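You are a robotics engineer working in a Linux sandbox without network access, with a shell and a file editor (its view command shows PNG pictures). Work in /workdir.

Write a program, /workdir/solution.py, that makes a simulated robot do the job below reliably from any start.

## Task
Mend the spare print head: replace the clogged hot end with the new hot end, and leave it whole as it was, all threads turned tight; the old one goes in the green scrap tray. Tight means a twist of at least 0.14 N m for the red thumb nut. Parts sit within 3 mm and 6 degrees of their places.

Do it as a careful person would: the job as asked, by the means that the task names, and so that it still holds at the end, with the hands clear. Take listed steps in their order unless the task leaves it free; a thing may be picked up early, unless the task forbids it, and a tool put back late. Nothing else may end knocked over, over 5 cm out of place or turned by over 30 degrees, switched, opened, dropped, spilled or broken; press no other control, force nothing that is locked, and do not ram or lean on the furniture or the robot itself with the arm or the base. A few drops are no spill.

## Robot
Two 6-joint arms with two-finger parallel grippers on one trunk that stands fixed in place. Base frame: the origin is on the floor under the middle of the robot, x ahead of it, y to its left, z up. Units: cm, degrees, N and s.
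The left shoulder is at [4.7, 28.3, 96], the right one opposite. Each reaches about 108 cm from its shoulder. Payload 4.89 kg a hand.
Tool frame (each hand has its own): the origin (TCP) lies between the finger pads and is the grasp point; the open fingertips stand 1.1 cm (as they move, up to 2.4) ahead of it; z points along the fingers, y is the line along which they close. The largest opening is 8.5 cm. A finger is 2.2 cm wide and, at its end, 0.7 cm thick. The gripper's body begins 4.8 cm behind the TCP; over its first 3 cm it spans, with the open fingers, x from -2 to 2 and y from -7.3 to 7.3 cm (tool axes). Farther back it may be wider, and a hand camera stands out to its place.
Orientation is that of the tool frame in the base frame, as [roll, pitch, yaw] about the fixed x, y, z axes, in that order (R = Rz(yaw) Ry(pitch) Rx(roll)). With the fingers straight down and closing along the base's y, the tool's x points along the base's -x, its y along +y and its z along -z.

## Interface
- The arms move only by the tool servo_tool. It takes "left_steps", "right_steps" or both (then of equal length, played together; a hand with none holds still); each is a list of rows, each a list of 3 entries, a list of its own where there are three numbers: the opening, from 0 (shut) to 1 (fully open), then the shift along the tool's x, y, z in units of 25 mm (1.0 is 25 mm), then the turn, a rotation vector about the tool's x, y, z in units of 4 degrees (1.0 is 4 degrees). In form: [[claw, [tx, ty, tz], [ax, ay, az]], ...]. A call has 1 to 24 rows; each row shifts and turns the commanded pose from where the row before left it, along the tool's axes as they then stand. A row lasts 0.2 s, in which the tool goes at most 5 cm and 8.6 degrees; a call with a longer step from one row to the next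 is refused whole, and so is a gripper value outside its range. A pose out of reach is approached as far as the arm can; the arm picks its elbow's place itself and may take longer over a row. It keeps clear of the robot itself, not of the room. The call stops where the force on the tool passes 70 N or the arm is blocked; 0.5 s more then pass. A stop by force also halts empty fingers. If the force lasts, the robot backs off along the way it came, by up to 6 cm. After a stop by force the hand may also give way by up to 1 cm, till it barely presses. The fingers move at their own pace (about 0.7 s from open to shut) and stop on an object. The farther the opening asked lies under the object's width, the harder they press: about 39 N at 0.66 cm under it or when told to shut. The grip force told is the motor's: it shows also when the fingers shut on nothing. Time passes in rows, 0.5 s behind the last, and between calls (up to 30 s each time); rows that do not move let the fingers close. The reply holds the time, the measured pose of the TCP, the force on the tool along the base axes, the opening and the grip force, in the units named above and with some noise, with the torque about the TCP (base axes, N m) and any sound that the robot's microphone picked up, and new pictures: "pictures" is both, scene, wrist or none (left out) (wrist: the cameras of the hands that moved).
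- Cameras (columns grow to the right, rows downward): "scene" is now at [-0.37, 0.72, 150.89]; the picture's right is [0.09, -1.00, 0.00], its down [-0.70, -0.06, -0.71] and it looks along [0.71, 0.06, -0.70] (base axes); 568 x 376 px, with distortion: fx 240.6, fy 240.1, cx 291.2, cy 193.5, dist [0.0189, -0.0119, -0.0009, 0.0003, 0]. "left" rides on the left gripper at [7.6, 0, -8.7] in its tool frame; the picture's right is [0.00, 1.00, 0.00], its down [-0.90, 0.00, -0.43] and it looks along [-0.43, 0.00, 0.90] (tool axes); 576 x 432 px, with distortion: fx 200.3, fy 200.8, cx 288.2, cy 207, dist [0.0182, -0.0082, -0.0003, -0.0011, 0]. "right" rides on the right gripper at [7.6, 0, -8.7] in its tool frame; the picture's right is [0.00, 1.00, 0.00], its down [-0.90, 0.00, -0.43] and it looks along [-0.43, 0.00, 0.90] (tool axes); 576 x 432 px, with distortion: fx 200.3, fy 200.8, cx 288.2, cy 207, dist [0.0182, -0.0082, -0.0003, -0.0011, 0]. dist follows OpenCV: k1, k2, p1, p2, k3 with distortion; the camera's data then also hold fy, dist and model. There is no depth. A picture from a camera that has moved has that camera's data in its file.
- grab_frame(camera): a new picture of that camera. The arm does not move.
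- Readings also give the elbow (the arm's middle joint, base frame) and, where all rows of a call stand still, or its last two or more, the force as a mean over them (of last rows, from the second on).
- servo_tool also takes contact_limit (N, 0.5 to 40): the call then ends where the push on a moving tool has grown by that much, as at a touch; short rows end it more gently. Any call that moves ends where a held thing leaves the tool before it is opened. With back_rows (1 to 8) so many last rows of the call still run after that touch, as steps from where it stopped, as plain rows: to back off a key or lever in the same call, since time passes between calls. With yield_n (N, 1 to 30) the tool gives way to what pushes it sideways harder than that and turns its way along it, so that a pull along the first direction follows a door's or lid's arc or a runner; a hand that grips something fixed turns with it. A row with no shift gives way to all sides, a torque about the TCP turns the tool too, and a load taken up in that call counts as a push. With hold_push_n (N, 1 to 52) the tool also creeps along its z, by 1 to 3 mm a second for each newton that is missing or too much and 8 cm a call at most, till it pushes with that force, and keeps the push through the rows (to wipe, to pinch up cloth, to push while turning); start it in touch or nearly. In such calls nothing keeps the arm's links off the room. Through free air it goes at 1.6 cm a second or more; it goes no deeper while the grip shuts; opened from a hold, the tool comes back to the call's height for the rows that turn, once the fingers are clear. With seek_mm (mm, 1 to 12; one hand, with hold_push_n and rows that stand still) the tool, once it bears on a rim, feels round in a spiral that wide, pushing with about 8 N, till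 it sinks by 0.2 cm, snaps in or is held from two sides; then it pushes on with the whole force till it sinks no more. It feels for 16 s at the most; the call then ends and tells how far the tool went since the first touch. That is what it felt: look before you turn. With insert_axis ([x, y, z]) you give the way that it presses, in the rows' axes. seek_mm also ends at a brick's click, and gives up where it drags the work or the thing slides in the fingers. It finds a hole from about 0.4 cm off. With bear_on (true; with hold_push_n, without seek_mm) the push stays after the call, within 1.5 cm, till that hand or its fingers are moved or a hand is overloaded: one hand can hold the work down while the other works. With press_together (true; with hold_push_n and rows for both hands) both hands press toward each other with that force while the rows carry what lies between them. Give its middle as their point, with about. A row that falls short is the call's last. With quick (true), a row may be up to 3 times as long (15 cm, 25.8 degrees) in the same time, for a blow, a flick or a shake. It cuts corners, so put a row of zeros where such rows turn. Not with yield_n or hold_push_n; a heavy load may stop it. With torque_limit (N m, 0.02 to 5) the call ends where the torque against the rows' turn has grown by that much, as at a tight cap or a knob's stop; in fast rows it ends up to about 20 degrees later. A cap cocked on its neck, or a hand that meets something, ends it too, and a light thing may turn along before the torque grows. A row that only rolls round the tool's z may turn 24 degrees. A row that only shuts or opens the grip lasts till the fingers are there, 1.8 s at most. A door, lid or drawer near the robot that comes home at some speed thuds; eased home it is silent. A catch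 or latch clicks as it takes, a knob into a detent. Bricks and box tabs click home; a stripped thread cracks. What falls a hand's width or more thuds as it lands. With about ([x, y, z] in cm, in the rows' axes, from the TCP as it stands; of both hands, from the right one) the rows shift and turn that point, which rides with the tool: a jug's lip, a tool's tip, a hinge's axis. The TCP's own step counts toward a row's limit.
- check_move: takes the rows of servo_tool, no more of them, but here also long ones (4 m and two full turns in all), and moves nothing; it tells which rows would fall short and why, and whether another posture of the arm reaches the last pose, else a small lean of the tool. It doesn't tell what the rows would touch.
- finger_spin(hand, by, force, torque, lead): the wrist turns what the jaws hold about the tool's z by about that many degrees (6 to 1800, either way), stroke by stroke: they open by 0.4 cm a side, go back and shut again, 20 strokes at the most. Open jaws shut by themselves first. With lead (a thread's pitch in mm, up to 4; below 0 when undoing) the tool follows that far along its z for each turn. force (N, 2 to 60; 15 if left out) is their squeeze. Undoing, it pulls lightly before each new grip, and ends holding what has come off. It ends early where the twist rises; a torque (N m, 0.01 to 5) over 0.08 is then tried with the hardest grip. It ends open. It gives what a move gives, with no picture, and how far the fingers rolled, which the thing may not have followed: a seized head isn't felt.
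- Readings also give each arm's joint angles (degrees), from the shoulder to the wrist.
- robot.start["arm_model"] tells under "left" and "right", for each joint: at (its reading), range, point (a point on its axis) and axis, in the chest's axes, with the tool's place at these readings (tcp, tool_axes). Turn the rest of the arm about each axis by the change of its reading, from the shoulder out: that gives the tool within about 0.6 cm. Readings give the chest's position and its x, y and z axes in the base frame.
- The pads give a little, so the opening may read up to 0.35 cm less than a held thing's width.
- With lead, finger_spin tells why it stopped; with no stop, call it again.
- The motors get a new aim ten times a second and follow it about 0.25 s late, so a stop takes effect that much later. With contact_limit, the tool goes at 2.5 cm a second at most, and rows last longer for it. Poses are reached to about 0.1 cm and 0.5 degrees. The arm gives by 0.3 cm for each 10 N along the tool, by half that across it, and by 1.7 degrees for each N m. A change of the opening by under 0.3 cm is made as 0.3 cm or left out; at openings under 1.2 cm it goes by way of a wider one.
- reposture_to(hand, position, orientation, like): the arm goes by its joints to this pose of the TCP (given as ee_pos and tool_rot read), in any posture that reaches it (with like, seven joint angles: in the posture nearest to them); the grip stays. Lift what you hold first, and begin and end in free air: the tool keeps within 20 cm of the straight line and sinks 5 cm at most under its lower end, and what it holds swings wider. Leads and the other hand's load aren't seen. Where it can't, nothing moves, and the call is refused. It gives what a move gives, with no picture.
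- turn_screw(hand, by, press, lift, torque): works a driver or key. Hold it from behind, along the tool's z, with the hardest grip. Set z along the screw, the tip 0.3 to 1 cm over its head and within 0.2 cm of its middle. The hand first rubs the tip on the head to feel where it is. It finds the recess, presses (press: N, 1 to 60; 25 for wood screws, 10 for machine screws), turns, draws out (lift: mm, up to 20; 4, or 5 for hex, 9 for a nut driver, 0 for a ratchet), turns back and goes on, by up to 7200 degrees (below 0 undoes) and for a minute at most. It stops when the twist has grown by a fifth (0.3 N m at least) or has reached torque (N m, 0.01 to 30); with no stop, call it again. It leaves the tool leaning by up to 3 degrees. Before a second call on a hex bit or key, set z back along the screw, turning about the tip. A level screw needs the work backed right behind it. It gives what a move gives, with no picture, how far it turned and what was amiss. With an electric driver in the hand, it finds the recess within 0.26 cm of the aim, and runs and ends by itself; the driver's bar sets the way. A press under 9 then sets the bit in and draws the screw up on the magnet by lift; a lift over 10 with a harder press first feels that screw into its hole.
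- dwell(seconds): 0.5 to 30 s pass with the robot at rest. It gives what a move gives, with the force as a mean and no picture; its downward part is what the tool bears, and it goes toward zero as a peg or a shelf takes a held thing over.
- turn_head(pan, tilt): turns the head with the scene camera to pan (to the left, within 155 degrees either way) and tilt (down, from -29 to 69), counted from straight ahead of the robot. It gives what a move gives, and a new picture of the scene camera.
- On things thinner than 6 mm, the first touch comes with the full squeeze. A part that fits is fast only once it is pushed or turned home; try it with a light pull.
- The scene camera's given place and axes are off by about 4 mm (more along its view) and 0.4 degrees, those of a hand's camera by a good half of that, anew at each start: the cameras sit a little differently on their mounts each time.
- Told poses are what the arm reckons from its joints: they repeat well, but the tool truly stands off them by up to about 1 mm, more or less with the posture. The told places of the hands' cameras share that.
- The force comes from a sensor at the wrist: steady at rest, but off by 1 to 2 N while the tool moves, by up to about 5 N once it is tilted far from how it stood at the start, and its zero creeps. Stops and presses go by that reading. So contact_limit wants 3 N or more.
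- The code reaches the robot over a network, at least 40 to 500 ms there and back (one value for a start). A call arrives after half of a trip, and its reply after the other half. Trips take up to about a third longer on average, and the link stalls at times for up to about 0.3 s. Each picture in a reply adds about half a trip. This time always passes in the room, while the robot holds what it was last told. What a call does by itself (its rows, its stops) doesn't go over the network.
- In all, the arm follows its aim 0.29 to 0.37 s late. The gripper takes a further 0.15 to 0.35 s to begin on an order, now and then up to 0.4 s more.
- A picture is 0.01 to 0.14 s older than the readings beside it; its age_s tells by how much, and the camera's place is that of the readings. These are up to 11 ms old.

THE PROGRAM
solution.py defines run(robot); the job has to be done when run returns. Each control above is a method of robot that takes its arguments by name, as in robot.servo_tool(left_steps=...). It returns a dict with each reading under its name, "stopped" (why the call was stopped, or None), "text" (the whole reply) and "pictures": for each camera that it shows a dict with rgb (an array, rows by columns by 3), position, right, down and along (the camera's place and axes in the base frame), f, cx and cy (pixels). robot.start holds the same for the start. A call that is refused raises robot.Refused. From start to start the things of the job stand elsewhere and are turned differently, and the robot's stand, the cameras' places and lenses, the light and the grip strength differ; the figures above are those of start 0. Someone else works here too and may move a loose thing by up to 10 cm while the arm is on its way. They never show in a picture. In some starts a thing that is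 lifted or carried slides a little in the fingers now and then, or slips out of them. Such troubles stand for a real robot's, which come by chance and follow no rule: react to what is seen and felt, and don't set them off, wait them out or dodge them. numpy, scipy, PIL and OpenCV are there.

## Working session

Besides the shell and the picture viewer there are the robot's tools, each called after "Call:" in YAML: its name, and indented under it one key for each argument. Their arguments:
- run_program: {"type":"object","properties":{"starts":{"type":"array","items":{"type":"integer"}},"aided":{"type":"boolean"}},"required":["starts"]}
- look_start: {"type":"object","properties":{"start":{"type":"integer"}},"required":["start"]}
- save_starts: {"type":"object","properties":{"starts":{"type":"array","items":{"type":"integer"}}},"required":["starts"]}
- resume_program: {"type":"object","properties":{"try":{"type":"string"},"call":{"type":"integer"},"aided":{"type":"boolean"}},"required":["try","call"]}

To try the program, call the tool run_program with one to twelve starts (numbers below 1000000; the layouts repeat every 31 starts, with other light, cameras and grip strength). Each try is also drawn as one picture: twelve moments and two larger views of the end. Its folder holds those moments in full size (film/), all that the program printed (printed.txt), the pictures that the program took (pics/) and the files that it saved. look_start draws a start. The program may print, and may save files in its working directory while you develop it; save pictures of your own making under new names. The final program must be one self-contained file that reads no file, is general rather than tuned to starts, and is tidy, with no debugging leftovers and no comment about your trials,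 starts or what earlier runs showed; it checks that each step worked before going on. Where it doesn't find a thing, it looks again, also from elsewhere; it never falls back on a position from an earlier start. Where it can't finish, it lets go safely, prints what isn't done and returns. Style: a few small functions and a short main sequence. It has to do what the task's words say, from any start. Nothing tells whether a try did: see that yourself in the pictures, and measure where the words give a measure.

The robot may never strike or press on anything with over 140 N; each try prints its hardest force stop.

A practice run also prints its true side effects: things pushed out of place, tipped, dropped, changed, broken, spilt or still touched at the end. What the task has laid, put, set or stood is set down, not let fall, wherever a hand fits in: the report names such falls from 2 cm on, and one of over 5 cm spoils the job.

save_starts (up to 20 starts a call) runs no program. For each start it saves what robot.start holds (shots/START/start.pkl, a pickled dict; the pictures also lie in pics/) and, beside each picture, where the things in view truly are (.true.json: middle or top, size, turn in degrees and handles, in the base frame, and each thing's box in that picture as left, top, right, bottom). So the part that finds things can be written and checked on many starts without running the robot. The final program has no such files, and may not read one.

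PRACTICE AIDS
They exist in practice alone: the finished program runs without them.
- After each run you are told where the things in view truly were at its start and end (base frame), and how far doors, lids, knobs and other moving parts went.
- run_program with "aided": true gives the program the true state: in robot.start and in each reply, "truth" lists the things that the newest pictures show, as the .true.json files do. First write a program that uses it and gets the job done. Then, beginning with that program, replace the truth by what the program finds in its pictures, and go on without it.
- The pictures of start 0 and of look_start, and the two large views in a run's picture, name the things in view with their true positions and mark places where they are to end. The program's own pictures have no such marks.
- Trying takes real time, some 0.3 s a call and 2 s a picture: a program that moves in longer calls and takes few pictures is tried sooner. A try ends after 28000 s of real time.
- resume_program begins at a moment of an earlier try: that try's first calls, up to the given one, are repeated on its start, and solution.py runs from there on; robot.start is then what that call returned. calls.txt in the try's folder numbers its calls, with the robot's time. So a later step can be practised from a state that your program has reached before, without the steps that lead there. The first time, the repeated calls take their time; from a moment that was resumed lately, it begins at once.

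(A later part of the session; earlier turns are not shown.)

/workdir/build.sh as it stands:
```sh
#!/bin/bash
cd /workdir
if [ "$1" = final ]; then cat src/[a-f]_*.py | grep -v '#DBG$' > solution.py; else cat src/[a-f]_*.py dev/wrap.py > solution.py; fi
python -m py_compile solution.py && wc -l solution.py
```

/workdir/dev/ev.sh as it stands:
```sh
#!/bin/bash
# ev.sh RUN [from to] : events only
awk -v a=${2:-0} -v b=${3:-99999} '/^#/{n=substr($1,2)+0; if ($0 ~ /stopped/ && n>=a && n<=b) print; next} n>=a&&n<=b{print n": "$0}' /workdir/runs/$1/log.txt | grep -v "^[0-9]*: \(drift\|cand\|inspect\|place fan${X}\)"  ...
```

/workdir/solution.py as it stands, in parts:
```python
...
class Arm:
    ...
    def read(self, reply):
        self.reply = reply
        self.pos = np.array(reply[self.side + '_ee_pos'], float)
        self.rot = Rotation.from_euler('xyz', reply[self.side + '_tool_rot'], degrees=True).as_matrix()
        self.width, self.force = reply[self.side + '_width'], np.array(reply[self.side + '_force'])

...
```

```bash
cd /workdir; for r in 063_start124 063_start126; do echo $r; W=170 dev/ev.sh $r | grep -E "follow|seat |seek|push|TROUBLE|settled"; done
```

```text
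063_start124
238: follow [-0.05 -0. 0. 0.08] [0.99, 0.99, 0.64, 0.59]
240: follow aside [-0.03 -0.02 0. 0.08] [0.99, 0.98, 0.55, 0.6]
243: settled [0.08 0.03 0.58]
244: seat new hot end [0.07 0.02 0.25]
#245 t550.3 r n24 {'hold_push_n': 8, 'seek_mm': 3} [75.74, -5.27, 84.81] [179.6, 0.8, -60.3] j6 -101.9 w 2.39 F [-0.8, -0.4, -0.6] Mz -0.02 STOP
246: seek new hot end [-0.19 0.29 -0.01]
306: follow [0. 0.04 0. 0.05] [0.54, 0.99, 0.47, 0.99]
308: follow aside [-0.01 0.04 0. 0.04] [0.99, 0.99, 0.48, 0.99]
311: settled [-0. 0.09 4.73]
313: seat fan shroud [0.04 0.06 0.03]
340: follow [ 0.01 0.03 0. -0.01] [0.99, 0.98, 0.32, 0.99]
342: follow aside [0.02 0.04 0. 0.02] [0.97, 0.96, 0.29, 0.99]
345: settled [-0.01 0.03 1.16]
346: seat thumb nut [ 0.01 -0.05 -0.12]
#390 t861.7 r n16 {'hold_push_n': 15.0, 'torque_limit': 0.1} [78.9, -3.59, 88.36] [180.0, 0.3, -75.7] j6 -85.9 w 2.12 F [1.8, 0.0, -1.1] Mz -0.11 STOP
#395 t870.9 r n16 {'hold_push_n': 15.0, 'torque_limit': 0.26} [79.01, -3.65, 88.36] [180.0, -0.7, -15.8] j6 -145.7 w 2.12 F [-0.2, -0.4, -0.6] Mz -0.16 STOP
#400 t879.2 r n16 {'hold_push_n': 15.0, 'torque_limit': 0.26} [78.96, -3.57, 88.2] [-179.9, -0.4, -15.2] j6 -146.4 w 2.12 F [0.0, 0.1, 0.1] Mz -0.19 STOP
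426: follow [-0.01 0. 0. 0.06] [0.99, 0.99, 0.98, 0.4]
428: follow aside [-0.01 0.01 0. -0. ] [0.96, 0.98, 0.98, 0.36]
431: settled [-0.02 0.05 1.15]
432: seat thumb nut [-0.02 0.06 0.72]
#433 t935.4 r n24 {'hold_push_n': 8, 'seek_mm': 3} [72.76, -7.19, 87.9] [179.9, 0.2, 29.8] j6 167.5 w 2.12 F [0.9, -0.4, -0.3] Mz 0.03 STOP
434: seek thumb nut [-0.05 0.02 -0.1 ]
#478 t1049.5 r n16 {'hold_push_n': 15.0, 'torque_limit': 0.1} [72.72, -7.25, 88.37] [-180.0, 0.1, -74.0] j6 -88.8 w 2.12 F [0.8, -0.5, -1.1] Mz -0.07 STOP
#483 t1058.2 r n16 {'hold_push_n': 15.0, 'torque_limit': 0.26} [72.91, -7.37, 88.31] [179.8, -0.4, -14.5] j6 -148.3 w 2.12 F [0.6, -0.3, -0.3] Mz -0.16 STOP
#488 t1066.2 r n16 {'hold_push_n': 15.0, 'torque_limit': 0.26} [72.83, -7.34, 88.22] [180.0, -0.5, -14.5] j6 -148.3 w 2.12 F [-0.9, -1.3, 0.4] Mz -0.15 STOP
063_start126
244: follow [ 0.03 -0. 0. 0.11] [0.98, 0.99, 0.59, 0.61]
246: follow aside [ 0.01 -0.01 0. 0.06] [0.99, 0.99, 0.6, 0.52]
249: settled [-0.02 0.02 0.57]
250: seat new hot end [-0.04 0.04 0.26]
#251 t556.6 l n24 {'hold_push_n': 8, 'seek_mm': 3} [82.22, 5.18, 84.76] [-179.4, -0.1, -39.9] j6 156.9 w 2.41 F [0.0, 0.5, 0.9] Mz 0.02 STOP
252: seek new hot end [-0.33 -0.1 0.03]
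286: follow [0. 0.02 0. 0.01] [0.99, 0.96, 0.98, 0.44]
288: follow aside [0.02 0.01 0. 0.06] [0.99, 0.99, 0.98, 0.5]
291: settled [-0. -0.01 4.77]
292: seat fan shroud [-0.01 -0.02 4.4 ]
#293 t635.9 l n24 {'hold_push_n': 8, 'seek_mm': 3} [82.5, 5.15, 86.96] [-180.0, 0.1, 49.6] j6 -113.8 w 4.0 F [0.6, 1.1, 0.4] Mz 0.02 STOP
294: seek fan shroud [ 0.05 -0.25 0.01]
321: follow [-0.02 0.02 0. 0.01] [0.99, 0.61, 0.98, 0.44]
323: follow aside [-0.01 0.03 0. 0.05] [0.99, 0.61, 0.97, 0.48]
326: settled [0.03 0.01 1.15]
327: seat thumb nut [ 0. -0.03 0.79]
#328 t703.0 l n24 {'hold_push_n': 8, 'seek_mm': 3} [84.68, 7.83, 87.81] [179.8, -0.2, 49.1] j6 -116.3 w 2.12 F [-0.6, 0.3, 1.5] Mz -0.02 STOP
329: seek thumb nut [ 0.02 -0.17 -0.14]
#373 t805.3 l n16 {'hold_push_n': 15.0, 'torque_limit': 0.1} [84.7, 8.08, 88.39] [-179.9, 0.2, -97.0] j6 97.3 w 2.12 F [-0.2, 1.2, 1.5] Mz -0.13 STOP
#378 t812.9 l n16 {'hold_push_n': 15.0, 'torque_limit': 0.26} [84.78, 7.99, 88.54] [179.9, -0.4, -42.4] j6 151.8 w 2.2 F [-0.4, 0.4, 1.4] Mz -0.1 STOP
#383 t819.1 l n16 {'hold_push_n': 15.0, 'torque_limit': 0.26} [84.79, 7.98, 88.51] [-179.9, -0.3, -35.6] j6 158.8 w 2.12 F [0.7, 0.6, 0.6] Mz -0.25 STOP
409: follow [ 0.01 -0.02 0. 0.04] [0.97, 0.99, 0.99, 0.33]
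411: follow aside [ 0.02 -0.01 0. 0.06] [0.9, 0.9, 0.99, 0.35]
414: settled [-0. 0.02 1.12]
415: seat thumb nut [0.01 0.04 0.76]
#416 t889.2 l n24 {'hold_push_n': 8, 'seek_mm': 3} [80.16, 2.44, 87.75] [-179.7, 0.1, 50.8] j6 -110.3 w 2.12 F [-0.8, 0.7, 0.7] Mz 0.04 STOP
417: seek thumb nut [ 0.02 -0.12 -0.19]
#461 t994.8 l n16 {'hold_push_n': 15.0, 'torque_limit': 0.1} [80.25, 2.65, 88.42] [179.8, 0.1, -105.5] j6 93.3 w 2.16 F [0.2, 2.0, 0.5] Mz 0.05 STOP
#466 t1001.5 l n16 {'hold_push_n': 15.0, 'torque_limit': 0.26} [80.22, 2.65, 88.47] [-180.0, -0.1, -39.4] j6 159.4 w 2.16 F [-0.8, 0.4, 1.2] Mz -0.03 STOP
#471 t1007.1 l n16 {'hold_push_n': 15.0, 'torque_limit': 0.26} [80.22, 2.64, 88.47] [-180.0, -0.1, -37.3] j6 161.4 w 2.12 F [-0.4, 1.5, 0.5] Mz -0.23 STOP
```

```bash
cd /workdir; ./build.sh final; grep -n "DBG\|open(\|truth\|log(" solution.py; awk 'length>120' solution.py | wc -l; python -m pyflakes solution.py 2>&1 | head; python - <<'EOF'
import ast,re
s=open('/workdir/solution.py').read()
t=ast.parse(s)
names=[n.name for n in ast.walk(t) if isinstance(n,(ast.FunctionDef,ast.ClassDef))]
for n in t.body:
    if isinstance(n,ast.Assign):
        for x in ast.walk(n.targets[0]):
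            if isinstance(x,ast.Name): names.append(x.id)
print([n for n in names if len(re.findall(r'\b'+n+r'\b',s))<2])
EOF
grep -n "from right above" solution.py; cp solution.py dev/final_v064.py; rm -rf dev/src_v064; cp -r src dev/src_v064; md5sum solution.py
```

```text
1421 solution.py
532:    light = np.log(rgb.sum(2) + 12)
0
python3.13: No module named pyflakes
['run']
1363:    if head is None:        # from right above, the load may hide one of the head's screws
63e7d6d14555b1e0b90246aeceb2024f  solution.py
```

Call:
run_program:
  starts: [166,167,168,169,170,171,172,173,174,175,176,177]

```text
start 166: the program ran to its end; ended at 1012 s after 465 calls; force stops 0; side effects: none; picture: runs/064_start166/film.png
truly, at the start (base frame, cm): spare print head middle [84.4, -4.3, 83.0], turned -48.0 degrees; new hot end middle [92.9, -15.0, 81.1], turned 45.0 degrees; fan shroud middle [85.5, -5.5, 83.6], turned -48.0 degrees; red thumb nut middle [82.8, -7.9, 85.7], turned -48.0 degrees; red thumb nut middle [88.2, -3.1, 85.7], turned -48.0 degrees; clogged hot end middle [85.9, -6.0, 83.0], turned -48.0 degrees; green scrap tray top [75.7, 11.3, 80.4], turned -45.0 degrees; cross screwdriver middle [77.1, 46.0, 92.5], turned 39.0 degrees; green scrap tray middle [75.7, 11.3, 81.1], turned -45.0 degrees; red spare gear middle [84.8, 26.2, 80.7], turned -5.0 degrees; wiping cloth middle [59.6, 62.3, 91.3], its own corners [[42.6, 62.5, 91.3], [58.7, 45.7, 91.4], [75.8, 61.9, 91.3], [59.7, 78.7, 91.3]], 100% lying open; blue spare gear middle [91.2, 24.8, 80.7], turned -25.0 degrees; yellow spare gear middle [91.9, 18.4, 80.7], turned -45.0 degrees
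truly, at the end (base frame, cm): spare print head middle [82.3, -5.6, 83.0], turned -47.0 degrees; new hot end middle [83.8, -7.2, 83.0], turned -47.0 degrees; fan shroud middle [83.5, -6.8, 83.6], turned -47.0 degrees; red thumb nut middle [80.8, -9.2, 85.7], turned 174.0 degrees; red thumb nut middle [86.1, -4.3, 85.7], turned -150.0 degrees; clogged hot end middle [76.2, 11.0, 81.5], turned -45.0 degrees; green scrap tray top [75.7, 11.3, 80.4], turned -45.0 degrees; wiping cloth middle [59.6, 62.3, 91.3], its own corners [[42.6, 62.5, 91.3], [58.7, 45.7, 91.4], [75.8, 61.9, 91.3], [59.7, 78.7, 91.3]], 100% lying open; cross screwdriver middle [77.1, 46.0, 92.5], turned 39.0 degrees
truly, parts that move: dryer start button slides from 0 (shut) to 2 (open) mm: -0 at the start, -0 to -0 on the way, -0 at the end; dryer heat dial turns from 0 (shut) to 240 (open) degrees: 0 at the start, 0 to 0 on the way, 0 at the end

start 167: the program ran to its end; ended at 1323 s after 579 calls; force stops 0; side effects: none; picture: runs/064_start167/film.png
truly, at the start (base frame, cm): spare print head middle [82.1, -5.6, 83.0], turned -27.0 degrees; new hot end middle [97.2, -9.6, 81.1], turned -47.0 degrees; fan shroud middle [83.6, -6.3, 83.6], turned -27.0 degrees; red thumb nut middle [82.0, -9.5, 85.7], turned -27.0 degrees; red thumb nut middle [85.3, -3.1, 85.7], turned -27.0 degrees; green scrap tray top [72.1, 7.8, 80.4], turned -45.0 degrees; green scrap tray middle [72.1, 7.8, 81.1], turned -45.0 degrees; cross screwdriver middle [73.5, 42.4, 92.5], turned 39.0 degrees; red spare gear middle [81.3, 22.6, 80.7], turned -5.0 degrees; blue spare gear middle [87.7, 21.2, 80.7], turned -25.0 degrees; yellow spare gear middle [88.4, 14.8, 80.7], turned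 -45.0 degrees; wiping cloth middle [56.1, 58.7, 91.3], its own corners [[39.1, 58.9, 91.3], [55.2, 42.1, 91.4], [72.3, 58.3, 91.3], [56.2, 75.1, 91.3]], 100% lying open
truly, at the end (base frame, cm): spare print head middle [82.6, -5.7, 83.0], turned -31.0 degrees; new hot end middle [84.5, -6.9, 83.0], turned -31.0 degrees; fan shroud middle [84.0, -6.5, 83.6], turned -32.0 degrees; red thumb nut middle [82.1, -9.6, 85.7], turned -157.0 degrees; red thumb nut middle [85.8, -3.5, 85.7], turned -170.0 degrees; clogged hot end middle [72.5, 7.5, 81.5], turned -45.0 degrees; green scrap tray top [72.1, 7.8, 80.4], turned -45.0 degrees; wiping cloth middle [56.1, 58.7, 91.3], its own corners [[39.1, 58.9, 91.3], [55.2, 42.1, 91.4], [72.3, 58.3, 91.3], [56.2, 75.1, 91.3]], 100% lying open; cross screwdriver middle [73.5, 42.4, 92.5], turned 39.0 degrees
truly, parts that move: dryer heat dial turns from 0 (shut) to 240 (open) degrees: 0 at the start, 0 to 0 on the way, 0 at the end; dryer start button slides from 0 (shut) to 2 (open) mm: -0 at the start, -0 to -0 on the way, -0 at the end
put on: the new hot end has slid in the fingers
put on: the new hot end does not go into its seat
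put on: the fan shroud slipped out of the fingers

start 168: the program ran to its end; ended at 929 s after 454 calls; force stops 0; side effects: none; picture: runs/064_start168/film.png
truly, at the start (base frame, cm): spare print head middle [74.1, -0.4, 83.0], turned -13.0 degrees; new hot end middle [86.7, -7.3, 81.1], turned -107.0 degrees; fan shroud middle [75.8, -0.8, 83.6], turned -13.0 degrees; red thumb nut middle [74.9, -4.3, 85.7], turned -13.0 degrees; red thumb nut middle [76.6, 2.7, 85.7], turned -13.0 degrees; clogged hot end middle [76.3, -0.9, 83.0], turned -13.0 degrees; green scrap tray top [61.5, 11.3, 80.4], turned -45.0 degrees; cross screwdriver middle [62.9, 46.0, 92.5], turned 39.0 degrees; green scrap tray middle [61.5, 11.3, 81.1], turned -45.0 degrees; red spare gear middle [70.7, 26.2, 80.7], turned -5.0 degrees; blue spare gear middle [77.1, 24.8, 80.7], turned -25.0 degrees; wiping cloth middle [45.5, 62.3, 91.3], its own corners [[28.4, 62.5, 91.3], [44.6, 45.7, 91.4], [61.7, 61.9, 91.3], [45.5, 78.6, 91.3]], 100% lying open; yellow spare gear middle [77.8, 18.4, 80.7], turned -45.0 degrees; yellow filament offcut middle [77.9, 29.9, 80.1], turned -37.0 degrees
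truly, at the end (base frame, cm): spare print head middle [74.3, -0.5, 83.0], turned -13.0 degrees; new hot end middle [76.5, -1.0, 83.0], turned -12.0 degrees; fan shroud middle [75.9, -0.8, 83.6], turned -13.0 degrees; red thumb nut middle [75.1, -4.4, 85.7], turned -157.0 degrees; red thumb nut middle [76.7, 2.7, 85.7], turned -134.0 degrees; clogged hot end middle [62.1, 11.2, 81.5], turned -45.0 degrees; green scrap tray top [61.5, 11.3, 80.4], turned -45.0 degrees; cross screwdriver middle [62.9, 46.0, 92.5], turned 39.0 degrees; wiping cloth middle [45.5, 62.3, 91.3], its own corners [[28.4, 62.5, 91.3], [44.6, 45.7, 91.4], [61.7, 61.9, 91.3], [45.5, 78.6, 91.3]], 100% lying open
truly, parts that move: dryer heat dial turns from 0 (shut) to 240 (open) degrees: 0 at the start, 0 to 0 on the way, 0 at the end; dryer start button slides from 0 (shut) to 2 (open) mm: -0 at the start, -0 to -0 on the way, -0 at the end

start 169: the program ran to its end; ended at 1382 s after 589 calls; force stops 0; side effects: none; picture: runs/064_start169/film.png
truly, at the start (base frame, cm): spare print head middle [77.6, -8.5, 83.0], turned -97.0 degrees; new hot end middle [89.1, -25.8, 81.1], turned 48.0 degrees; fan shroud middle [77.4, -10.1, 83.6], turned -97.0 degrees; red thumb nut middle [73.8, -9.7, 85.7], turned -97.0 degrees; red thumb nut middle [81.0, -10.6, 85.7], turned -97.0 degrees; clogged hot end middle [77.3, -10.7, 83.0], turned -97.0 degrees; green scrap tray top [65.1, 7.8, 80.4], turned -45.0 degrees; green scrap tray middle [65.1, 7.8, 81.1], turned -45.0 degrees; cross screwdriver middle [66.5, 42.5, 92.5], turned 39.0 degrees; red spare gear middle [74.2, 22.7, 80.7], turned -5.0 degrees; yellow spare gear middle [81.3, 14.9, 80.7],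 turned -45.0 degrees; blue spare gear middle [80.6, 21.2, 80.7], turned -25.0 degrees
truly, at the end (base frame, cm): spare print head middle [77.3, -8.3, 83.0], turned -94.0 degrees; new hot end middle [77.1, -10.5, 83.0], turned -94.0 degrees; fan shroud middle [77.2, -10.0, 83.6], turned -94.0 degrees; red thumb nut middle [73.6, -9.7, 85.7], turned 123.0 degrees; red thumb nut middle [80.8, -10.3, 85.7], turned 140.0 degrees; clogged hot end middle [64.6, 8.2, 81.5], turned 135.0 degrees; green scrap tray top [65.1, 7.8, 80.4], turned -45.0 degrees; cross screwdriver middle [66.5, 42.5, 92.5], turned 39.0 degrees; wiping cloth middle [49.0, 58.7, 91.3], its own corners [[32.0, 58.9, 91.3], [48.1, 42.1, 91.4], [65.2, 58.3, 91.3], [49.1, 75.1, 91.3]], 100% lying open
truly, parts that move: dryer start button slides from 0 (shut) to 2 (open) mm: -0 at the start, -0 to -0 on the way, -0 at the end; dryer heat dial turns from 0 (shut) to 240 (open) degrees: 0 at the start, 0 to 0 on the way, 0 at the end
put on: the new hot end slipped out of the fingers
put on: the new hot end slipped out of the fingers
put on: the fingers did not shut on the new hot end

start 170: the program ran to its end; ended at 1072 s after 480 calls; force stops 0; side effects: none; picture: runs/064_start170/film.png
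truly, at the start (base frame, cm): spare print head middle [70.0, 1.1, 83.0], turned -18.0 degrees; new hot end middle [55.3, -3.2, 81.1], turned 178.0 degrees; fan shroud middle [71.6, 0.6, 83.6], turned -18.0 degrees; red thumb nut middle [70.5, -2.8, 85.7], turned -18.0 degrees; red thumb nut middle [72.7, 4.0, 85.7], turned -18.0 degrees; clogged hot end middle [72.2, 0.4, 83.0], turned -18.0 degrees; green scrap tray top [54.4, 11.3, 80.4], turned -45.0 degrees; cross screwdriver middle [55.9, 46.0, 92.5], turned 39.0 degrees; red spare gear middle [63.6, 26.2, 80.7], turned -5.0 degrees; blue spare gear middle [70.0, 24.7, 80.7], turned -25.0 degrees; yellow filament offcut middle [70.8, 29.9, 80.1], turned -37.0 degrees; green scrap tray middle [54.4, 11.3, 81.1], turned -45.0 degrees; yellow spare gear middle [70.7, 18.4, 80.7], turned -45.0 degrees; dryer heat dial middle [81.8, 21.7, 84.2], turned to 0.0 degrees (shut 0.0, open 240.0); printed case lid middle [78.8, 12.4, 80.8], turned -41.0 degrees; wiping cloth middle [38.4, 62.2, 91.3], its own corners [[21.4, 62.5, 91.3], [37.5, 45.6, 91.4], [54.6, 61.8, 91.3], [38.5, 78.6, 91.3]], 100% lying open
truly, at the end (base frame, cm): spare print head middle [69.7, 1.4, 83.0], turned -19.0 degrees; new hot end middle [71.8, 0.7, 83.0], turned -18.0 degrees; fan shroud middle [71.2, 0.9, 83.6], turned -19.0 degrees; red thumb nut middle [70.1, -2.5, 85.7], turned -144.0 degrees; red thumb nut middle [72.4, 4.3, 85.7], turned -151.0 degrees; clogged hot end middle [55.0, 11.1, 81.5], turned -45.0 degrees; green scrap tray top [54.4, 11.3, 80.4], turned -45.0 degrees; cross screwdriver middle [55.9, 46.0, 92.5], turned 39.0 degrees; wiping cloth middle [38.4, 62.2, 91.3], its own corners [[21.4, 62.5, 91.3],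 [37.5, 45.6, 91.4], [54.6, 61.8, 91.3], [38.5, 78.6, 91.3]], 100% lying open; red spare gear middle [63.6, 26.2, 80.7], turned -5.0 degrees; green scrap tray middle [54.4, 11.3, 81.1], turned -45.0 degrees; yellow filament offcut middle [70.8, 29.9, 80.1], turned -37.0 degrees; blue spare gear middle [70.0, 24.7, 80.7], turned -25.0 degrees
truly, parts that move: dryer heat dial turns from 0 (shut) to 240 (open) degrees: 0 at the start, 0 to 0 on the way, 0 at the end; dryer start button slides from 0 (shut) to 2 (open) mm: -0 at the start, -0 to -0 on the way, -0 at the end
put on: the new hot end does not go into its seat

start 171: the program ran to its end; ended at 1124 s after 563 calls; force stops 0; side effects: none; picture: runs/064_start171/film.png
truly, at the start (base frame, cm): spare print head middle [76.3, 3.3, 83.0], turned -38.0 degrees; new hot end middle [66.6, -5.2, 81.1], turned 137.0 degrees; fan shroud middle [77.6, 2.3, 83.6], turned -38.0 degrees; red thumb nut middle [75.3, -0.5, 85.7], turned -38.0 degrees; red thumb nut middle [79.8, 5.2, 85.7], turned -38.0 degrees; clogged hot end middle [78.0, 2.0, 83.0], turned -38.0 degrees; green scrap tray top [61.5, 11.3, 80.4], turned -45.0 degrees; cross screwdriver middle [62.9, 46.0, 92.5], turned 39.0 degrees; red spare gear middle [70.7, 26.2, 80.7], turned -5.0 degrees; green scrap tray middle [61.5, 11.3, 81.1], turned -45.0 degrees; blue spare gear middle [77.1, 24.7, 80.7], turned -25.0 degrees; yellow filament offcut middle [77.9, 29.9, 80.1], turned -37.0 degrees; wiping cloth middle [45.5, 62.2, 91.3], its own corners [[28.5, 62.5, 91.3], [44.6, 45.6, 91.4], [61.7, 61.8, 91.3], [45.6, 78.6, 91.3]], 100% lying open; yellow spare gear middle [77.8, 18.4, 80.7], turned -45.0 degrees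; dryer heat dial middle [88.8, 21.7, 84.2], turned to 0.0 degrees (shut 0.0, open 240.0)
truly, at the end (base frame, cm): spare print head middle [76.3, 3.2, 83.0], turned -35.0 degrees; new hot end middle [78.1, 1.8, 83.0], turned -35.0 degrees; fan shroud middle [77.7, 2.2, 83.6], turned -35.0 degrees; red thumb nut middle [75.6, -0.7, 85.7], turned -172.0 degrees; red thumb nut middle [79.7, 5.2, 85.7], turned -172.0 degrees; clogged hot end middle [61.8, 10.9, 81.5], turned -45.0 degrees; green scrap tray top [61.5, 11.3, 80.4], turned -45.0 degrees; cross screwdriver middle [62.9, 46.0, 92.5], turned 39.0 degrees; wiping cloth middle [45.5, 62.2, 91.3], its own corners [[28.5, 62.5, 91.3], [44.6, 45.6, 91.4], [61.7, 61.8, 91.3], [45.6, 78.6, 91.3]], 100% lying open
truly, parts that move: dryer heat dial turns from 0 (shut) to 240 (open) degrees: 0 at the start, 0 to 0 on the way, 0 at the end; dryer start button slides from 0 (shut) to 2 (open) mm: -0 at the start, -0 to -0 on the way, -0 at the end
take off: the thumb nut slipped out of the fingers
put on: the new hot end slipped out of the fingers

start 172: the program ran to its end; ended at 1010 s after 453 calls; force stops 0; side effects: none; picture: runs/064_start172/film.png
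truly, at the start (base frame, cm): spare print head middle [75.7, 0.9, 83.0], turned -45.0 degrees; new hot end middle [68.2, -4.9, 81.1], turned -36.0 degrees; fan shroud middle [76.9, -0.3, 83.6], turned -45.0 degrees; red thumb nut middle [74.3, -2.9, 85.7], turned -45.0 degrees; red thumb nut middle [79.4, 2.2, 85.7], turned -45.0 degrees; clogged hot end middle [77.3, -0.7, 83.0], turned -45.0 degrees; green scrap tray top [61.5, 11.3, 80.4], turned -45.0 degrees; cross screwdriver middle [62.9, 46.0, 92.5], turned 39.0 degrees; green scrap tray middle [61.5, 11.3, 81.1], turned -45.0 degrees; red spare gear middle [70.7, 26.2, 80.7], turned -5.0 degrees; blue spare gear middle [77.1, 24.7, 80.7], turned -25.0 degrees; yellow spare gear middle [77.8, 18.4, 80.7], turned -45.0 degrees; yellow filament offcut middle [77.9, 29.9, 80.1], turned -37.0 degrees
truly, at the end (base frame, cm): spare print head middle [76.0, 0.5, 83.0], turned -43.0 degrees; new hot end middle [77.7, -1.1, 83.0], turned -43.0 degrees; fan shroud middle [77.3, -0.6, 83.6], turned -43.0 degrees; red thumb nut middle [74.8, -3.3, 85.7], turned -179.0 degrees; red thumb nut middle [79.7, 2.0, 85.7], turned 168.0 degrees; clogged hot end middle [62.0, 11.1, 81.5], turned -45.0 degrees; green scrap tray top [61.5, 11.3, 80.4], turned -45.0 degrees; cross screwdriver middle [62.9, 46.0, 92.5], turned 39.0 degrees; wiping cloth middle [45.5, 62.2, 91.3], its own corners [[28.5, 62.5, 91.3], [44.6, 45.6, 91.4], [61.7, 61.8, 91.3], [45.6, 78.6, 91.3]], 100% lying open; red spare gear middle [70.7, 26.2, 80.7], turned -5.0 degrees
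truly, parts that move: dryer start button slides from 0 (shut) to 2 (open) mm: -0 at the start, -0 to -0 on the way, -0 at the end; dryer heat dial turns from 0 (shut) to 240 (open) degrees: 0 at the start, 0 to 0 on the way, 0 at the end

start 173: the program ran to its end; ended at 1257 s after 556 calls; force stops 0; side effects: none; picture: runs/064_start173/film.png
truly, at the start (base frame, cm): spare print head middle [83.5, -9.0, 83.0], turned -44.0 degrees; new hot end middle [87.9, 4.4, 81.1], turned 107.0 degrees; fan shroud middle [84.7, -10.1, 83.6], turned -44.0 degrees; red thumb nut middle [82.2, -12.7, 85.7], turned -44.0 degrees; red thumb nut middle [87.2, -7.6, 85.7], turned -44.0 degrees; clogged hot end middle [85.1, -10.6, 83.0], turned -44.0 degrees; green scrap tray top [72.1, 7.8, 80.4], turned -45.0 degrees; cross screwdriver middle [73.5, 42.5, 92.5], turned 39.0 degrees; green scrap tray middle [72.1, 7.8, 81.1], turned -45.0 degrees; red spare gear middle [81.3, 22.7, 80.7], turned -5.0 degrees; wiping cloth middle [56.1, 58.7, 91.3], its own corners [[39.0, 58.9, 91.3], [55.2, 42.1, 91.4], [72.3, 58.3, 91.3], [56.2, 75.1, 91.3]], 100% lying open
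truly, at the end (base frame, cm): spare print head middle [83.3, -9.1, 83.0], turned -43.0 degrees; new hot end middle [84.9, -10.6, 83.0], turned -43.0 degrees; fan shroud middle [84.4, -10.2, 83.6], turned -43.0 degrees; red thumb nut middle [82.0, -12.8, 85.7], turned 176.0 degrees; red thumb nut middle [86.9, -7.6, 85.7], turned 176.0 degrees; clogged hot end middle [72.4, 7.4, 81.5], turned -45.0 degrees; green scrap tray top [72.1, 7.8, 80.4], turned -45.0 degrees; wiping cloth middle [56.1, 58.7, 91.3], its own corners [[39.0, 58.9, 91.3], [55.2, 42.1, 91.4], [72.3, 58.3, 91.3], [56.2, 75.1, 91.3]], 100% lying open; cross screwdriver middle [73.5, 42.5, 92.5], turned 39.0 degrees
truly, parts that move: dryer heat dial turns from 0 (shut) to 240 (open) degrees: 0 at the start, 0 to 0 on the way, 0 at the end; dryer start button slides from 0 (shut) to 2 (open) mm: -0 at the start, -0 to -0 on the way, -0 at the end
put on: the fan shroud has slid in the fingers
put on: the fan shroud slipped out of the fingers

start 174: the program ran to its end; ended at 1036 s after 467 calls; force stops 0; side effects: none; picture: runs/064_start174/film.png
truly, at the start (base frame, cm): spare print head middle [78.1, -4.2, 83.0], turned -59.0 degrees; new hot end middle [97.2, -14.4, 81.1], turned 175.0 degrees; fan shroud middle [79.0, -5.6, 83.6], turned -59.0 degrees; red thumb nut middle [75.9, -7.5, 85.7], turned -59.0 degrees; red thumb nut middle [82.0, -3.7, 85.7], turned -59.0 degrees; clogged hot end middle [79.3, -6.1, 83.0], turned -59.0 degrees; green scrap tray top [61.5, 11.3, 80.4], turned -45.0 degrees; green scrap tray middle [61.5, 11.3, 81.1], turned -45.0 degrees; cross screwdriver middle [62.9, 46.0, 92.5], turned 39.0 degrees; red spare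 gear middle [70.7, 26.2, 80.7], turned -5.0 degrees; yellow spare gear middle [77.8, 18.4, 80.7], turned -45.0 degrees; blue spare gear middle [77.1, 24.7, 80.7], turned -25.0 degrees; printed case lid middle [85.9, 12.4, 80.8], turned -41.0 degrees; dryer heat dial middle [88.8, 21.7, 84.2], turned to 0.0 degrees (shut 0.0, open 240.0)
truly, at the end (base frame, cm): spare print head middle [78.2, -4.2, 83.0], turned -57.0 degrees; new hot end middle [79.4, -6.0, 83.0], turned -57.0 degrees; fan shroud middle [79.1, -5.5, 83.6], turned -57.0 degrees; red thumb nut middle [76.1, -7.5, 85.7], turned 176.0 degrees; red thumb nut middle [82.1, -3.6, 85.7], turned 172.0 degrees; clogged hot end middle [62.1, 11.1, 81.5], turned -45.0 degrees; green scrap tray top [61.5, 11.3, 80.4], turned -45.0 degrees; cross screwdriver middle [62.9, 46.0, 92.5], turned 39.0 degrees; wiping cloth middle [45.5, 62.2, 91.3], its own corners [[28.5, 62.5, 91.3], [44.6, 45.6, 91.4], [61.7, 61.8, 91.3], [45.6, 78.6, 91.3]], 100% lying open
truly, parts that move: dryer heat dial turns from 0 (shut) to 240 (open) degrees: 0 at the start, 0 to 0 on the way, 0 at the end; dryer start button slides from 0 (shut) to 2 (open) mm: -0 at the start, -0 to -0 on the way, -0 at the end

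start 175: the program ran to its end; ended at 878 s after 464 calls; force stops 0; side effects: none; picture: runs/064_start175/film.png
truly, at the start (base frame, cm): spare print head middle [83.1, -4.1, 83.0], turned -50.0 degrees; new hot end middle [94.7, -14.2, 81.1], turned 81.0 degrees; fan shroud middle [84.2, -5.4, 83.6], turned -50.0 degrees; red thumb nut middle [81.5, -7.7, 85.7], turned -50.0 degrees; red thumb nut middle [87.0, -3.0, 85.7], turned -50.0 degrees; green scrap tray top [72.1, 7.8, 80.4], turned -45.0 degrees; cross screwdriver middle [73.5, 42.4, 92.5], turned 39.0 degrees; green scrap tray middle [72.1, 7.8, 81.1], turned -45.0 degrees; red spare gear middle [81.3, 22.6, 80.7], turned -5.0 degrees
truly, at the end (base frame, cm): spare print head middle [81.4, -5.0, 83.0], turned -50.0 degrees; new hot end middle [82.9, -6.7, 83.0], turned -50.0 degrees; fan shroud middle [82.4, -6.3, 83.6], turned -50.0 degrees; red thumb nut middle [79.7, -8.6, 85.7], turned 169.0 degrees; red thumb nut middle [85.2, -3.9, 85.7], turned 165.0 degrees; clogged hot end middle [72.5, 7.5, 81.5], turned -45.0 degrees; green scrap tray top [72.1, 7.8, 80.4], turned -45.0 degrees; wiping cloth middle [56.1, 58.7, 91.3], its own corners [[39.1, 58.9, 91.3], [55.2, 42.1, 91.4], [72.3, 58.3, 91.3], [56.2, 75.1, 91.3]], 100% lying open; cross screwdriver middle [73.5, 42.4, 92.5], turned 39.0 degrees
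truly, parts that move: dryer heat dial turns from 0 (shut) to 240 (open) degrees: 0 at the start, 0 to 0 on the way, 0 at the end; dryer start button slides from 0 (shut) to 2 (open) mm: -0 at the start, -0 to -0 on the way, -0 at the end

start 176: the program ran to its end; ended at 1110 s after 463 calls; force stops 0; side effects: none; picture: runs/064_start176/film.png
truly, at the start (base frame, cm): spare print head middle [81.1, -19.3, 83.0], turned -7.0 degrees; new hot end middle [79.0, -1.4, 81.1], turned 124.0 degrees; fan shroud middle [82.8, -19.5, 83.6], turned -7.0 degrees; red thumb nut middle [82.3, -23.0, 85.7], turned -7.0 degrees; red thumb nut middle [83.2, -15.9, 85.7], turned -7.0 degrees; clogged hot end middle [83.4, -19.6, 83.0], turned -7.0 degrees; green scrap tray top [61.5, 4.3, 80.4], turned -45.0 degrees; green scrap tray middle [61.5, 4.3, 81.1], turned -45.0 degrees; red spare gear middle [70.7, 19.1, 80.7], turned -5.0 degrees; cross screwdriver middle [62.9, 38.9, 92.5], turned 39.0 degrees; yellow spare gear middle [77.8, 11.3, 80.7], turned -45.0 degrees; blue spare gear middle [77.1, 17.7, 80.7], turned -25.0 degrees; yellow filament offcut middle [77.9, 22.8, 80.1], turned -37.0 degrees; printed case lid middle [85.9, 5.3, 80.8], turned -41.0 degrees; dryer heat dial middle [88.8, 14.6, 84.2], turned to 0.0 degrees (shut 0.0, open 240.0); dryer start button middle [93.9, 10.5, 84.5], slid to -0.0 (shut 0.0, open 0.2)
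truly, at the end (base frame, cm): spare print head middle [81.4, -19.2, 83.0], turned -18.0 degrees; new hot end middle [83.6, -19.9, 83.0], turned -18.0 degrees; fan shroud middle [83.0, -19.6, 83.6], turned -19.0 degrees; red thumb nut middle [81.8, -23.1, 85.7], turned -161.0 degrees; red thumb nut middle [84.1, -16.3, 85.7], turned -159.0 degrees; clogged hot end middle [61.9, 4.1, 81.5], turned -45.0 degrees; green scrap tray top [61.5, 4.3, 80.4], turned -45.0 degrees; cross screwdriver middle [62.9, 38.9, 92.5], turned 39.0 degrees; wiping cloth middle [45.5, 55.2, 91.3], its own corners [[28.4, 55.4, 91.3], [44.6, 38.6, 91.4], [61.7, 54.8, 91.3], [45.6, 71.6, 91.3]], 100% lying open; top drawer middle [51.3, 58.4, 77.9], slid to 0.0 (shut 0.0, open 44.5)
truly, parts that move: dryer heat dial turns from 0 (shut) to 240 (open) degrees: 0 at the start, 0 to 0 on the way, 0 at the end; dryer start button slides from 0 (shut) to 2 (open) mm: -0 at the start, -0 to -0 on the way, -0 at the end; top drawer slides from 0 (shut) to 445 (open) mm: 0 at the start, 0 to 0 on the way, 0 at the end

start 177: the program ran to its end; ended at 916 s after 465 calls; force stops 0; side effects: none; picture: runs/064_start177/film.png
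truly, at the start (base frame, cm): spare print head middle [79.4, -1.7, 83.0], turned -60.0 degrees; new hot end middle [84.3, -21.5, 81.1], turned -170.0 degrees; fan shroud middle [80.2, -3.1, 83.6], turned -60.0 degrees; red thumb nut middle [77.0, -4.9, 85.7], turned -60.0 degrees; red thumb nut middle [83.3, -1.4, 85.7], turned -60.0 degrees; clogged hot end middle [80.5, -3.7, 83.0], turned -60.0 degrees; green scrap tray top [65.1, 7.8, 80.4], turned -45.0 degrees; cross screwdriver middle [66.5, 42.5, 92.5], turned 39.0 degrees; green scrap tray middle [65.1, 7.8, 81.1], turned -45.0 degrees; red spare gear middle [74.2, 22.7, 80.7], turned -5.0 degrees; blue spare gear middle [80.6, 21.2, 80.7], turned -25.0 degrees; yellow spare gear middle [81.3, 14.9, 80.7], turned -45.0 degrees; yellow filament offcut middle [81.4, 26.3, 80.1], turned -37.0 degrees; wiping cloth middle [49.0, 58.7, 91.3], its own corners [[32.0, 58.9, 91.3], [48.1, 42.1, 91.4], [65.2, 58.3, 91.3], [49.1, 75.1, 91.3]], 100% lying open
truly, at the end (base frame, cm): spare print head middle [79.6, -2.2, 83.0], turned -55.0 degrees; new hot end middle [81.0, -4.0, 83.0], turned -55.0 degrees; fan shroud middle [80.7, -3.5, 83.6], turned -55.0 degrees; red thumb nut middle [77.7, -5.7, 85.7], turned 178.0 degrees; red thumb nut middle [83.5, -1.5, 85.7], turned 166.0 degrees; clogged hot end middle [65.5, 7.6, 81.5], turned -45.0 degrees; green scrap tray top [65.1, 7.8, 80.4], turned -45.0 degrees; cross screwdriver middle [66.5, 42.5, 92.5], turned 39.0 degrees; wiping cloth middle [49.0, 58.7, 91.3], its own corners [[32.0, 58.9, 91.3], [48.1, 42.1, 91.4], [65.2, 58.3, 91.3], [49.1, 75.1, 91.3]], 100% lying open
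truly, parts that move: dryer start button slides from 0 (shut) to 2 (open) mm: -0 at the start, -0 to -0 on the way, -0 at the end; dryer heat dial turns from 0 (shut) to 240 (open) degrees: 0 at the start, 0 to 0 on the way, 0 at the end
```

```bash
cd /workdir; md5sum solution.py dev/final_v064.py; ls runs/064_start169; for r in runs/064_*; do echo "$r: $(tr '\n' ';' < $r/printed.txt | cut -c1-260)"; done; head -c 600 runs/064_start169/calls.txt
```

```text
63e7d6d14555b1e0b90246aeceb2024f  solution.py
63e7d6d14555b1e0b90246aeceb2024f  dev/final_v064.py
calls.txt
film
film.png
pics
printed.txt
solution.py
runs/064_start166: 
runs/064_start167: put on: the new hot end has slid in the fingers;put on: the new hot end does not go into its seat;put on: the fan shroud slipped out of the fingers;
runs/064_start168: 
runs/064_start169: put on: the new hot end slipped out of the fingers;put on: the new hot end slipped out of the fingers;put on: the fingers did not shut on the new hot end;
runs/064_start170: put on: the new hot end does not go into its seat;
runs/064_start171: take off: the thumb nut slipped out of the fingers;put on: the new hot end slipped out of the fingers;
runs/064_start172: 
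runs/064_start173: put on: the fan shroud has slid in the fingers;put on: the fan shroud slipped out of the fingers;
runs/064_start174: 
runs/064_start175: 
runs/064_start176: 
runs/064_start177: 
1 1.9 s servo_tool
2 4.6 s servo_tool
3 8.8 s servo_tool
4 9.2 s grab_frame
5 11.2 s servo_tool
6 11.6 s grab_frame
7 13.4 s servo_tool
8 13.7 s grab_frame
9 16.4 s servo_tool
10 17.6 s servo_tool
11 18.7 s servo_tool
12 23.1 s servo_tool
13 24.3 s servo_tool
14 26.7 s servo_tool
15 27.1 s grab_frame
16 29.8 s servo_tool
17 30.2 s grab_frame
18 32.6 s servo_tool
19 33.0 s grab_frame
20 35.4 s servo_tool
21 35.7 s grab_frame
22 38.3 s servo_tool
23 38.7 s grab_frame
24 41.0 s servo_tool
25 41.4 s grab_frame
26 44.1 s servo_tool
27 44.4 s grab_frame
28 46.8 s servo_tool
29 47.2 s grab_frame
30 5
```

View /workdir/runs/064_start169/film.png

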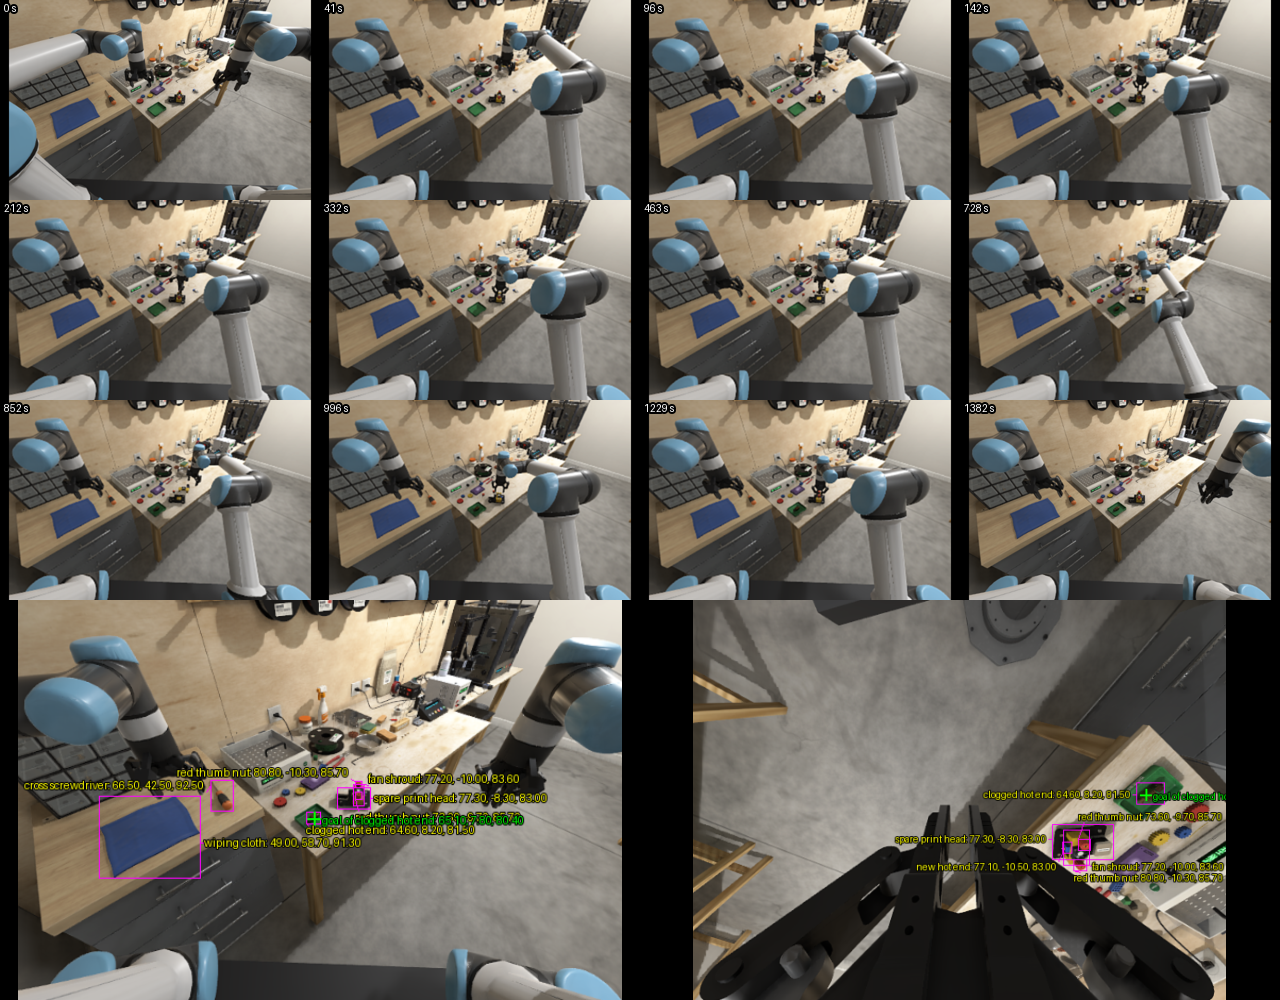

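```bash
cd /workdir; python - <<'EOF'
import numpy as np
# start: head at start, head at end, new end, shroud, nut, nut, old end, tray (as reported by run 064)
R={166:((84.4,-4.3,-48),(82.3,-5.6,-47),(83.8,-7.2,-47),(83.5,-6.8,-47),(80.8,-9.2),(86.1,-4.3),(76.2,11.0),(75.7,11.3)),
167:((82.1,-5.6,-27),(82.6,-5.7,-31),(84.5,-6.9,-31),(84.0,-6.5,-32),(82.1,-9.6),(85.8,-3.5),(72.5,7.5),(72.1,7.8)),
168:((74.1,-.4,-13),(74.3,-.5,-13),(76.5,-1.0,-12),(75.9,-.8,-13),(75.1,-4.4),(76.7,2.7),(62.1,11.2),(61.5,11.3)),
169:((77.6,-8.5,-97),(77.3,-8.3,-94),(77.1,-10.5,-94),(77.2,-10.0,-94),(73.6,-9.7),(80.8,-10.3),(64.6,8.2),(65.1,7.8)),
170:((70,1.1,-18),(69.7,1.4,-19),(71.8,.7,-18),(71.2,.9,-19),(70.1,-2.5),(72.4,4.3),(55,11.1),(54.4,11.3)),
171:((76.3,3.3,-38),(76.3,3.2,-35),(78.1,1.8,-35),(77.7,2.2,-35),(75.6,-.7),(79.7,5.2),(61.8,10.9),(61.5,11.3)),
172:((75.7,.9,-45),(76,.5,-43),(77.7,-1.1,-43),(77.3,-.6,-43),(74.8,-3.3),(79.7,2.0),(62,11.1),(61.5,11.3)),
173:((83.5,-9,-44),(83.3,-9.1,-43),(84.9,-10.6,-43),(84.4,-10.2,-43),(82,-12.8),(86.9,-7.6),(72.4,7.4),(72.1,7.8)),
174:((78.1,-4.2,-59),(78.2,-4.2,-57),(79.4,-6,-57),(79.1,-5.5,-57),(76.1,-7.5),(82.1,-3.6),(62.1,11.1),(61.5,11.3)),
175:((83.1,-4.1,-50),(81.4,-5,-50),(82.9,-6.7,-50),(82.4,-6.3,-50),(79.7,-8.6),(85.2,-3.9),(72.5,7.5),(72.1,7.8)),
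176:((81.1,-19.3,-7),(81.4,-19.2,-18),(83.6,-19.9,-18),(83,-19.6,-19),(81.8,-23.1),(84.1,-16.3),(61.9,4.1),(61.5,4.3)),
177:((79.4,-1.7,-60),(79.6,-2.2,-55),(81,-4,-55),(80.7,-3.5,-55),(77.7,-5.7),(83.5,-1.5),(65.5,7.6),(65.1,7.8))}
z=lambda p:complex(p[0],p[1])
for s,(h0,h,e,sh,n1,n2,o,t) in R.items():
    u=np.exp(1j*np.radians(h[2]))
    err=[abs((z(p)-z(h))/u-w)*10 for p,w in ((e,2.2),(sh,1.65),(n1,1.65-3.6j),(n2,1.65+3.6j))]
    print(s,'worst mm %.1f'%max(err),'deg',max(abs(e[2]-h[2]),abs(sh[2]-h[2])),'| head moved %.1f cm %d deg'%(abs(z(h)-z(h0)),h[2]-h0[2]),'| old end from tray middle %.1f cm'%abs(z(o)-z(t)))
EOF
cmp solution.py runs/064_start177/solution.py && echo same file as tried; grep -l "Not done" runs/064_*/printed.txt | wc -l
```

```text
166 worst mm 0.8 deg 0 | head moved 2.5 cm 1 deg | old end from tray middle 0.6 cm
167 worst mm 0.8 deg 1 | head moved 0.5 cm -4 deg | old end from tray middle 0.5 cm
168 worst mm 0.7 deg 1 | head moved 0.2 cm 0 deg | old end from tray middle 0.6 cm
169 worst mm 1.1 deg 0 | head moved 0.4 cm 3 deg | old end from tray middle 0.6 cm
170 worst mm 0.7 deg 1 | head moved 0.4 cm -1 deg | old end from tray middle 0.6 cm
171 worst mm 1.4 deg 0 | head moved 0.1 cm 3 deg | old end from tray middle 0.5 cm
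172 worst mm 1.3 deg 0 | head moved 0.5 cm 2 deg | old end from tray middle 0.5 cm
173 worst mm 1.1 deg 0 | head moved 0.2 cm 1 deg | old end from tray middle 0.5 cm
174 worst mm 0.8 deg 0 | head moved 0.1 cm 2 deg | old end from tray middle 0.6 cm
175 worst mm 0.9 deg 0 | head moved 1.9 cm 0 deg | old end from tray middle 0.5 cm
176 worst mm 1.1 deg 1 | head moved 0.3 cm -11 deg | old end from tray middle 0.4 cm
177 worst mm 1.6 deg 0 | head moved 0.5 cm 5 deg | old end from tray middle 0.4 cm
same file as tried
0
```

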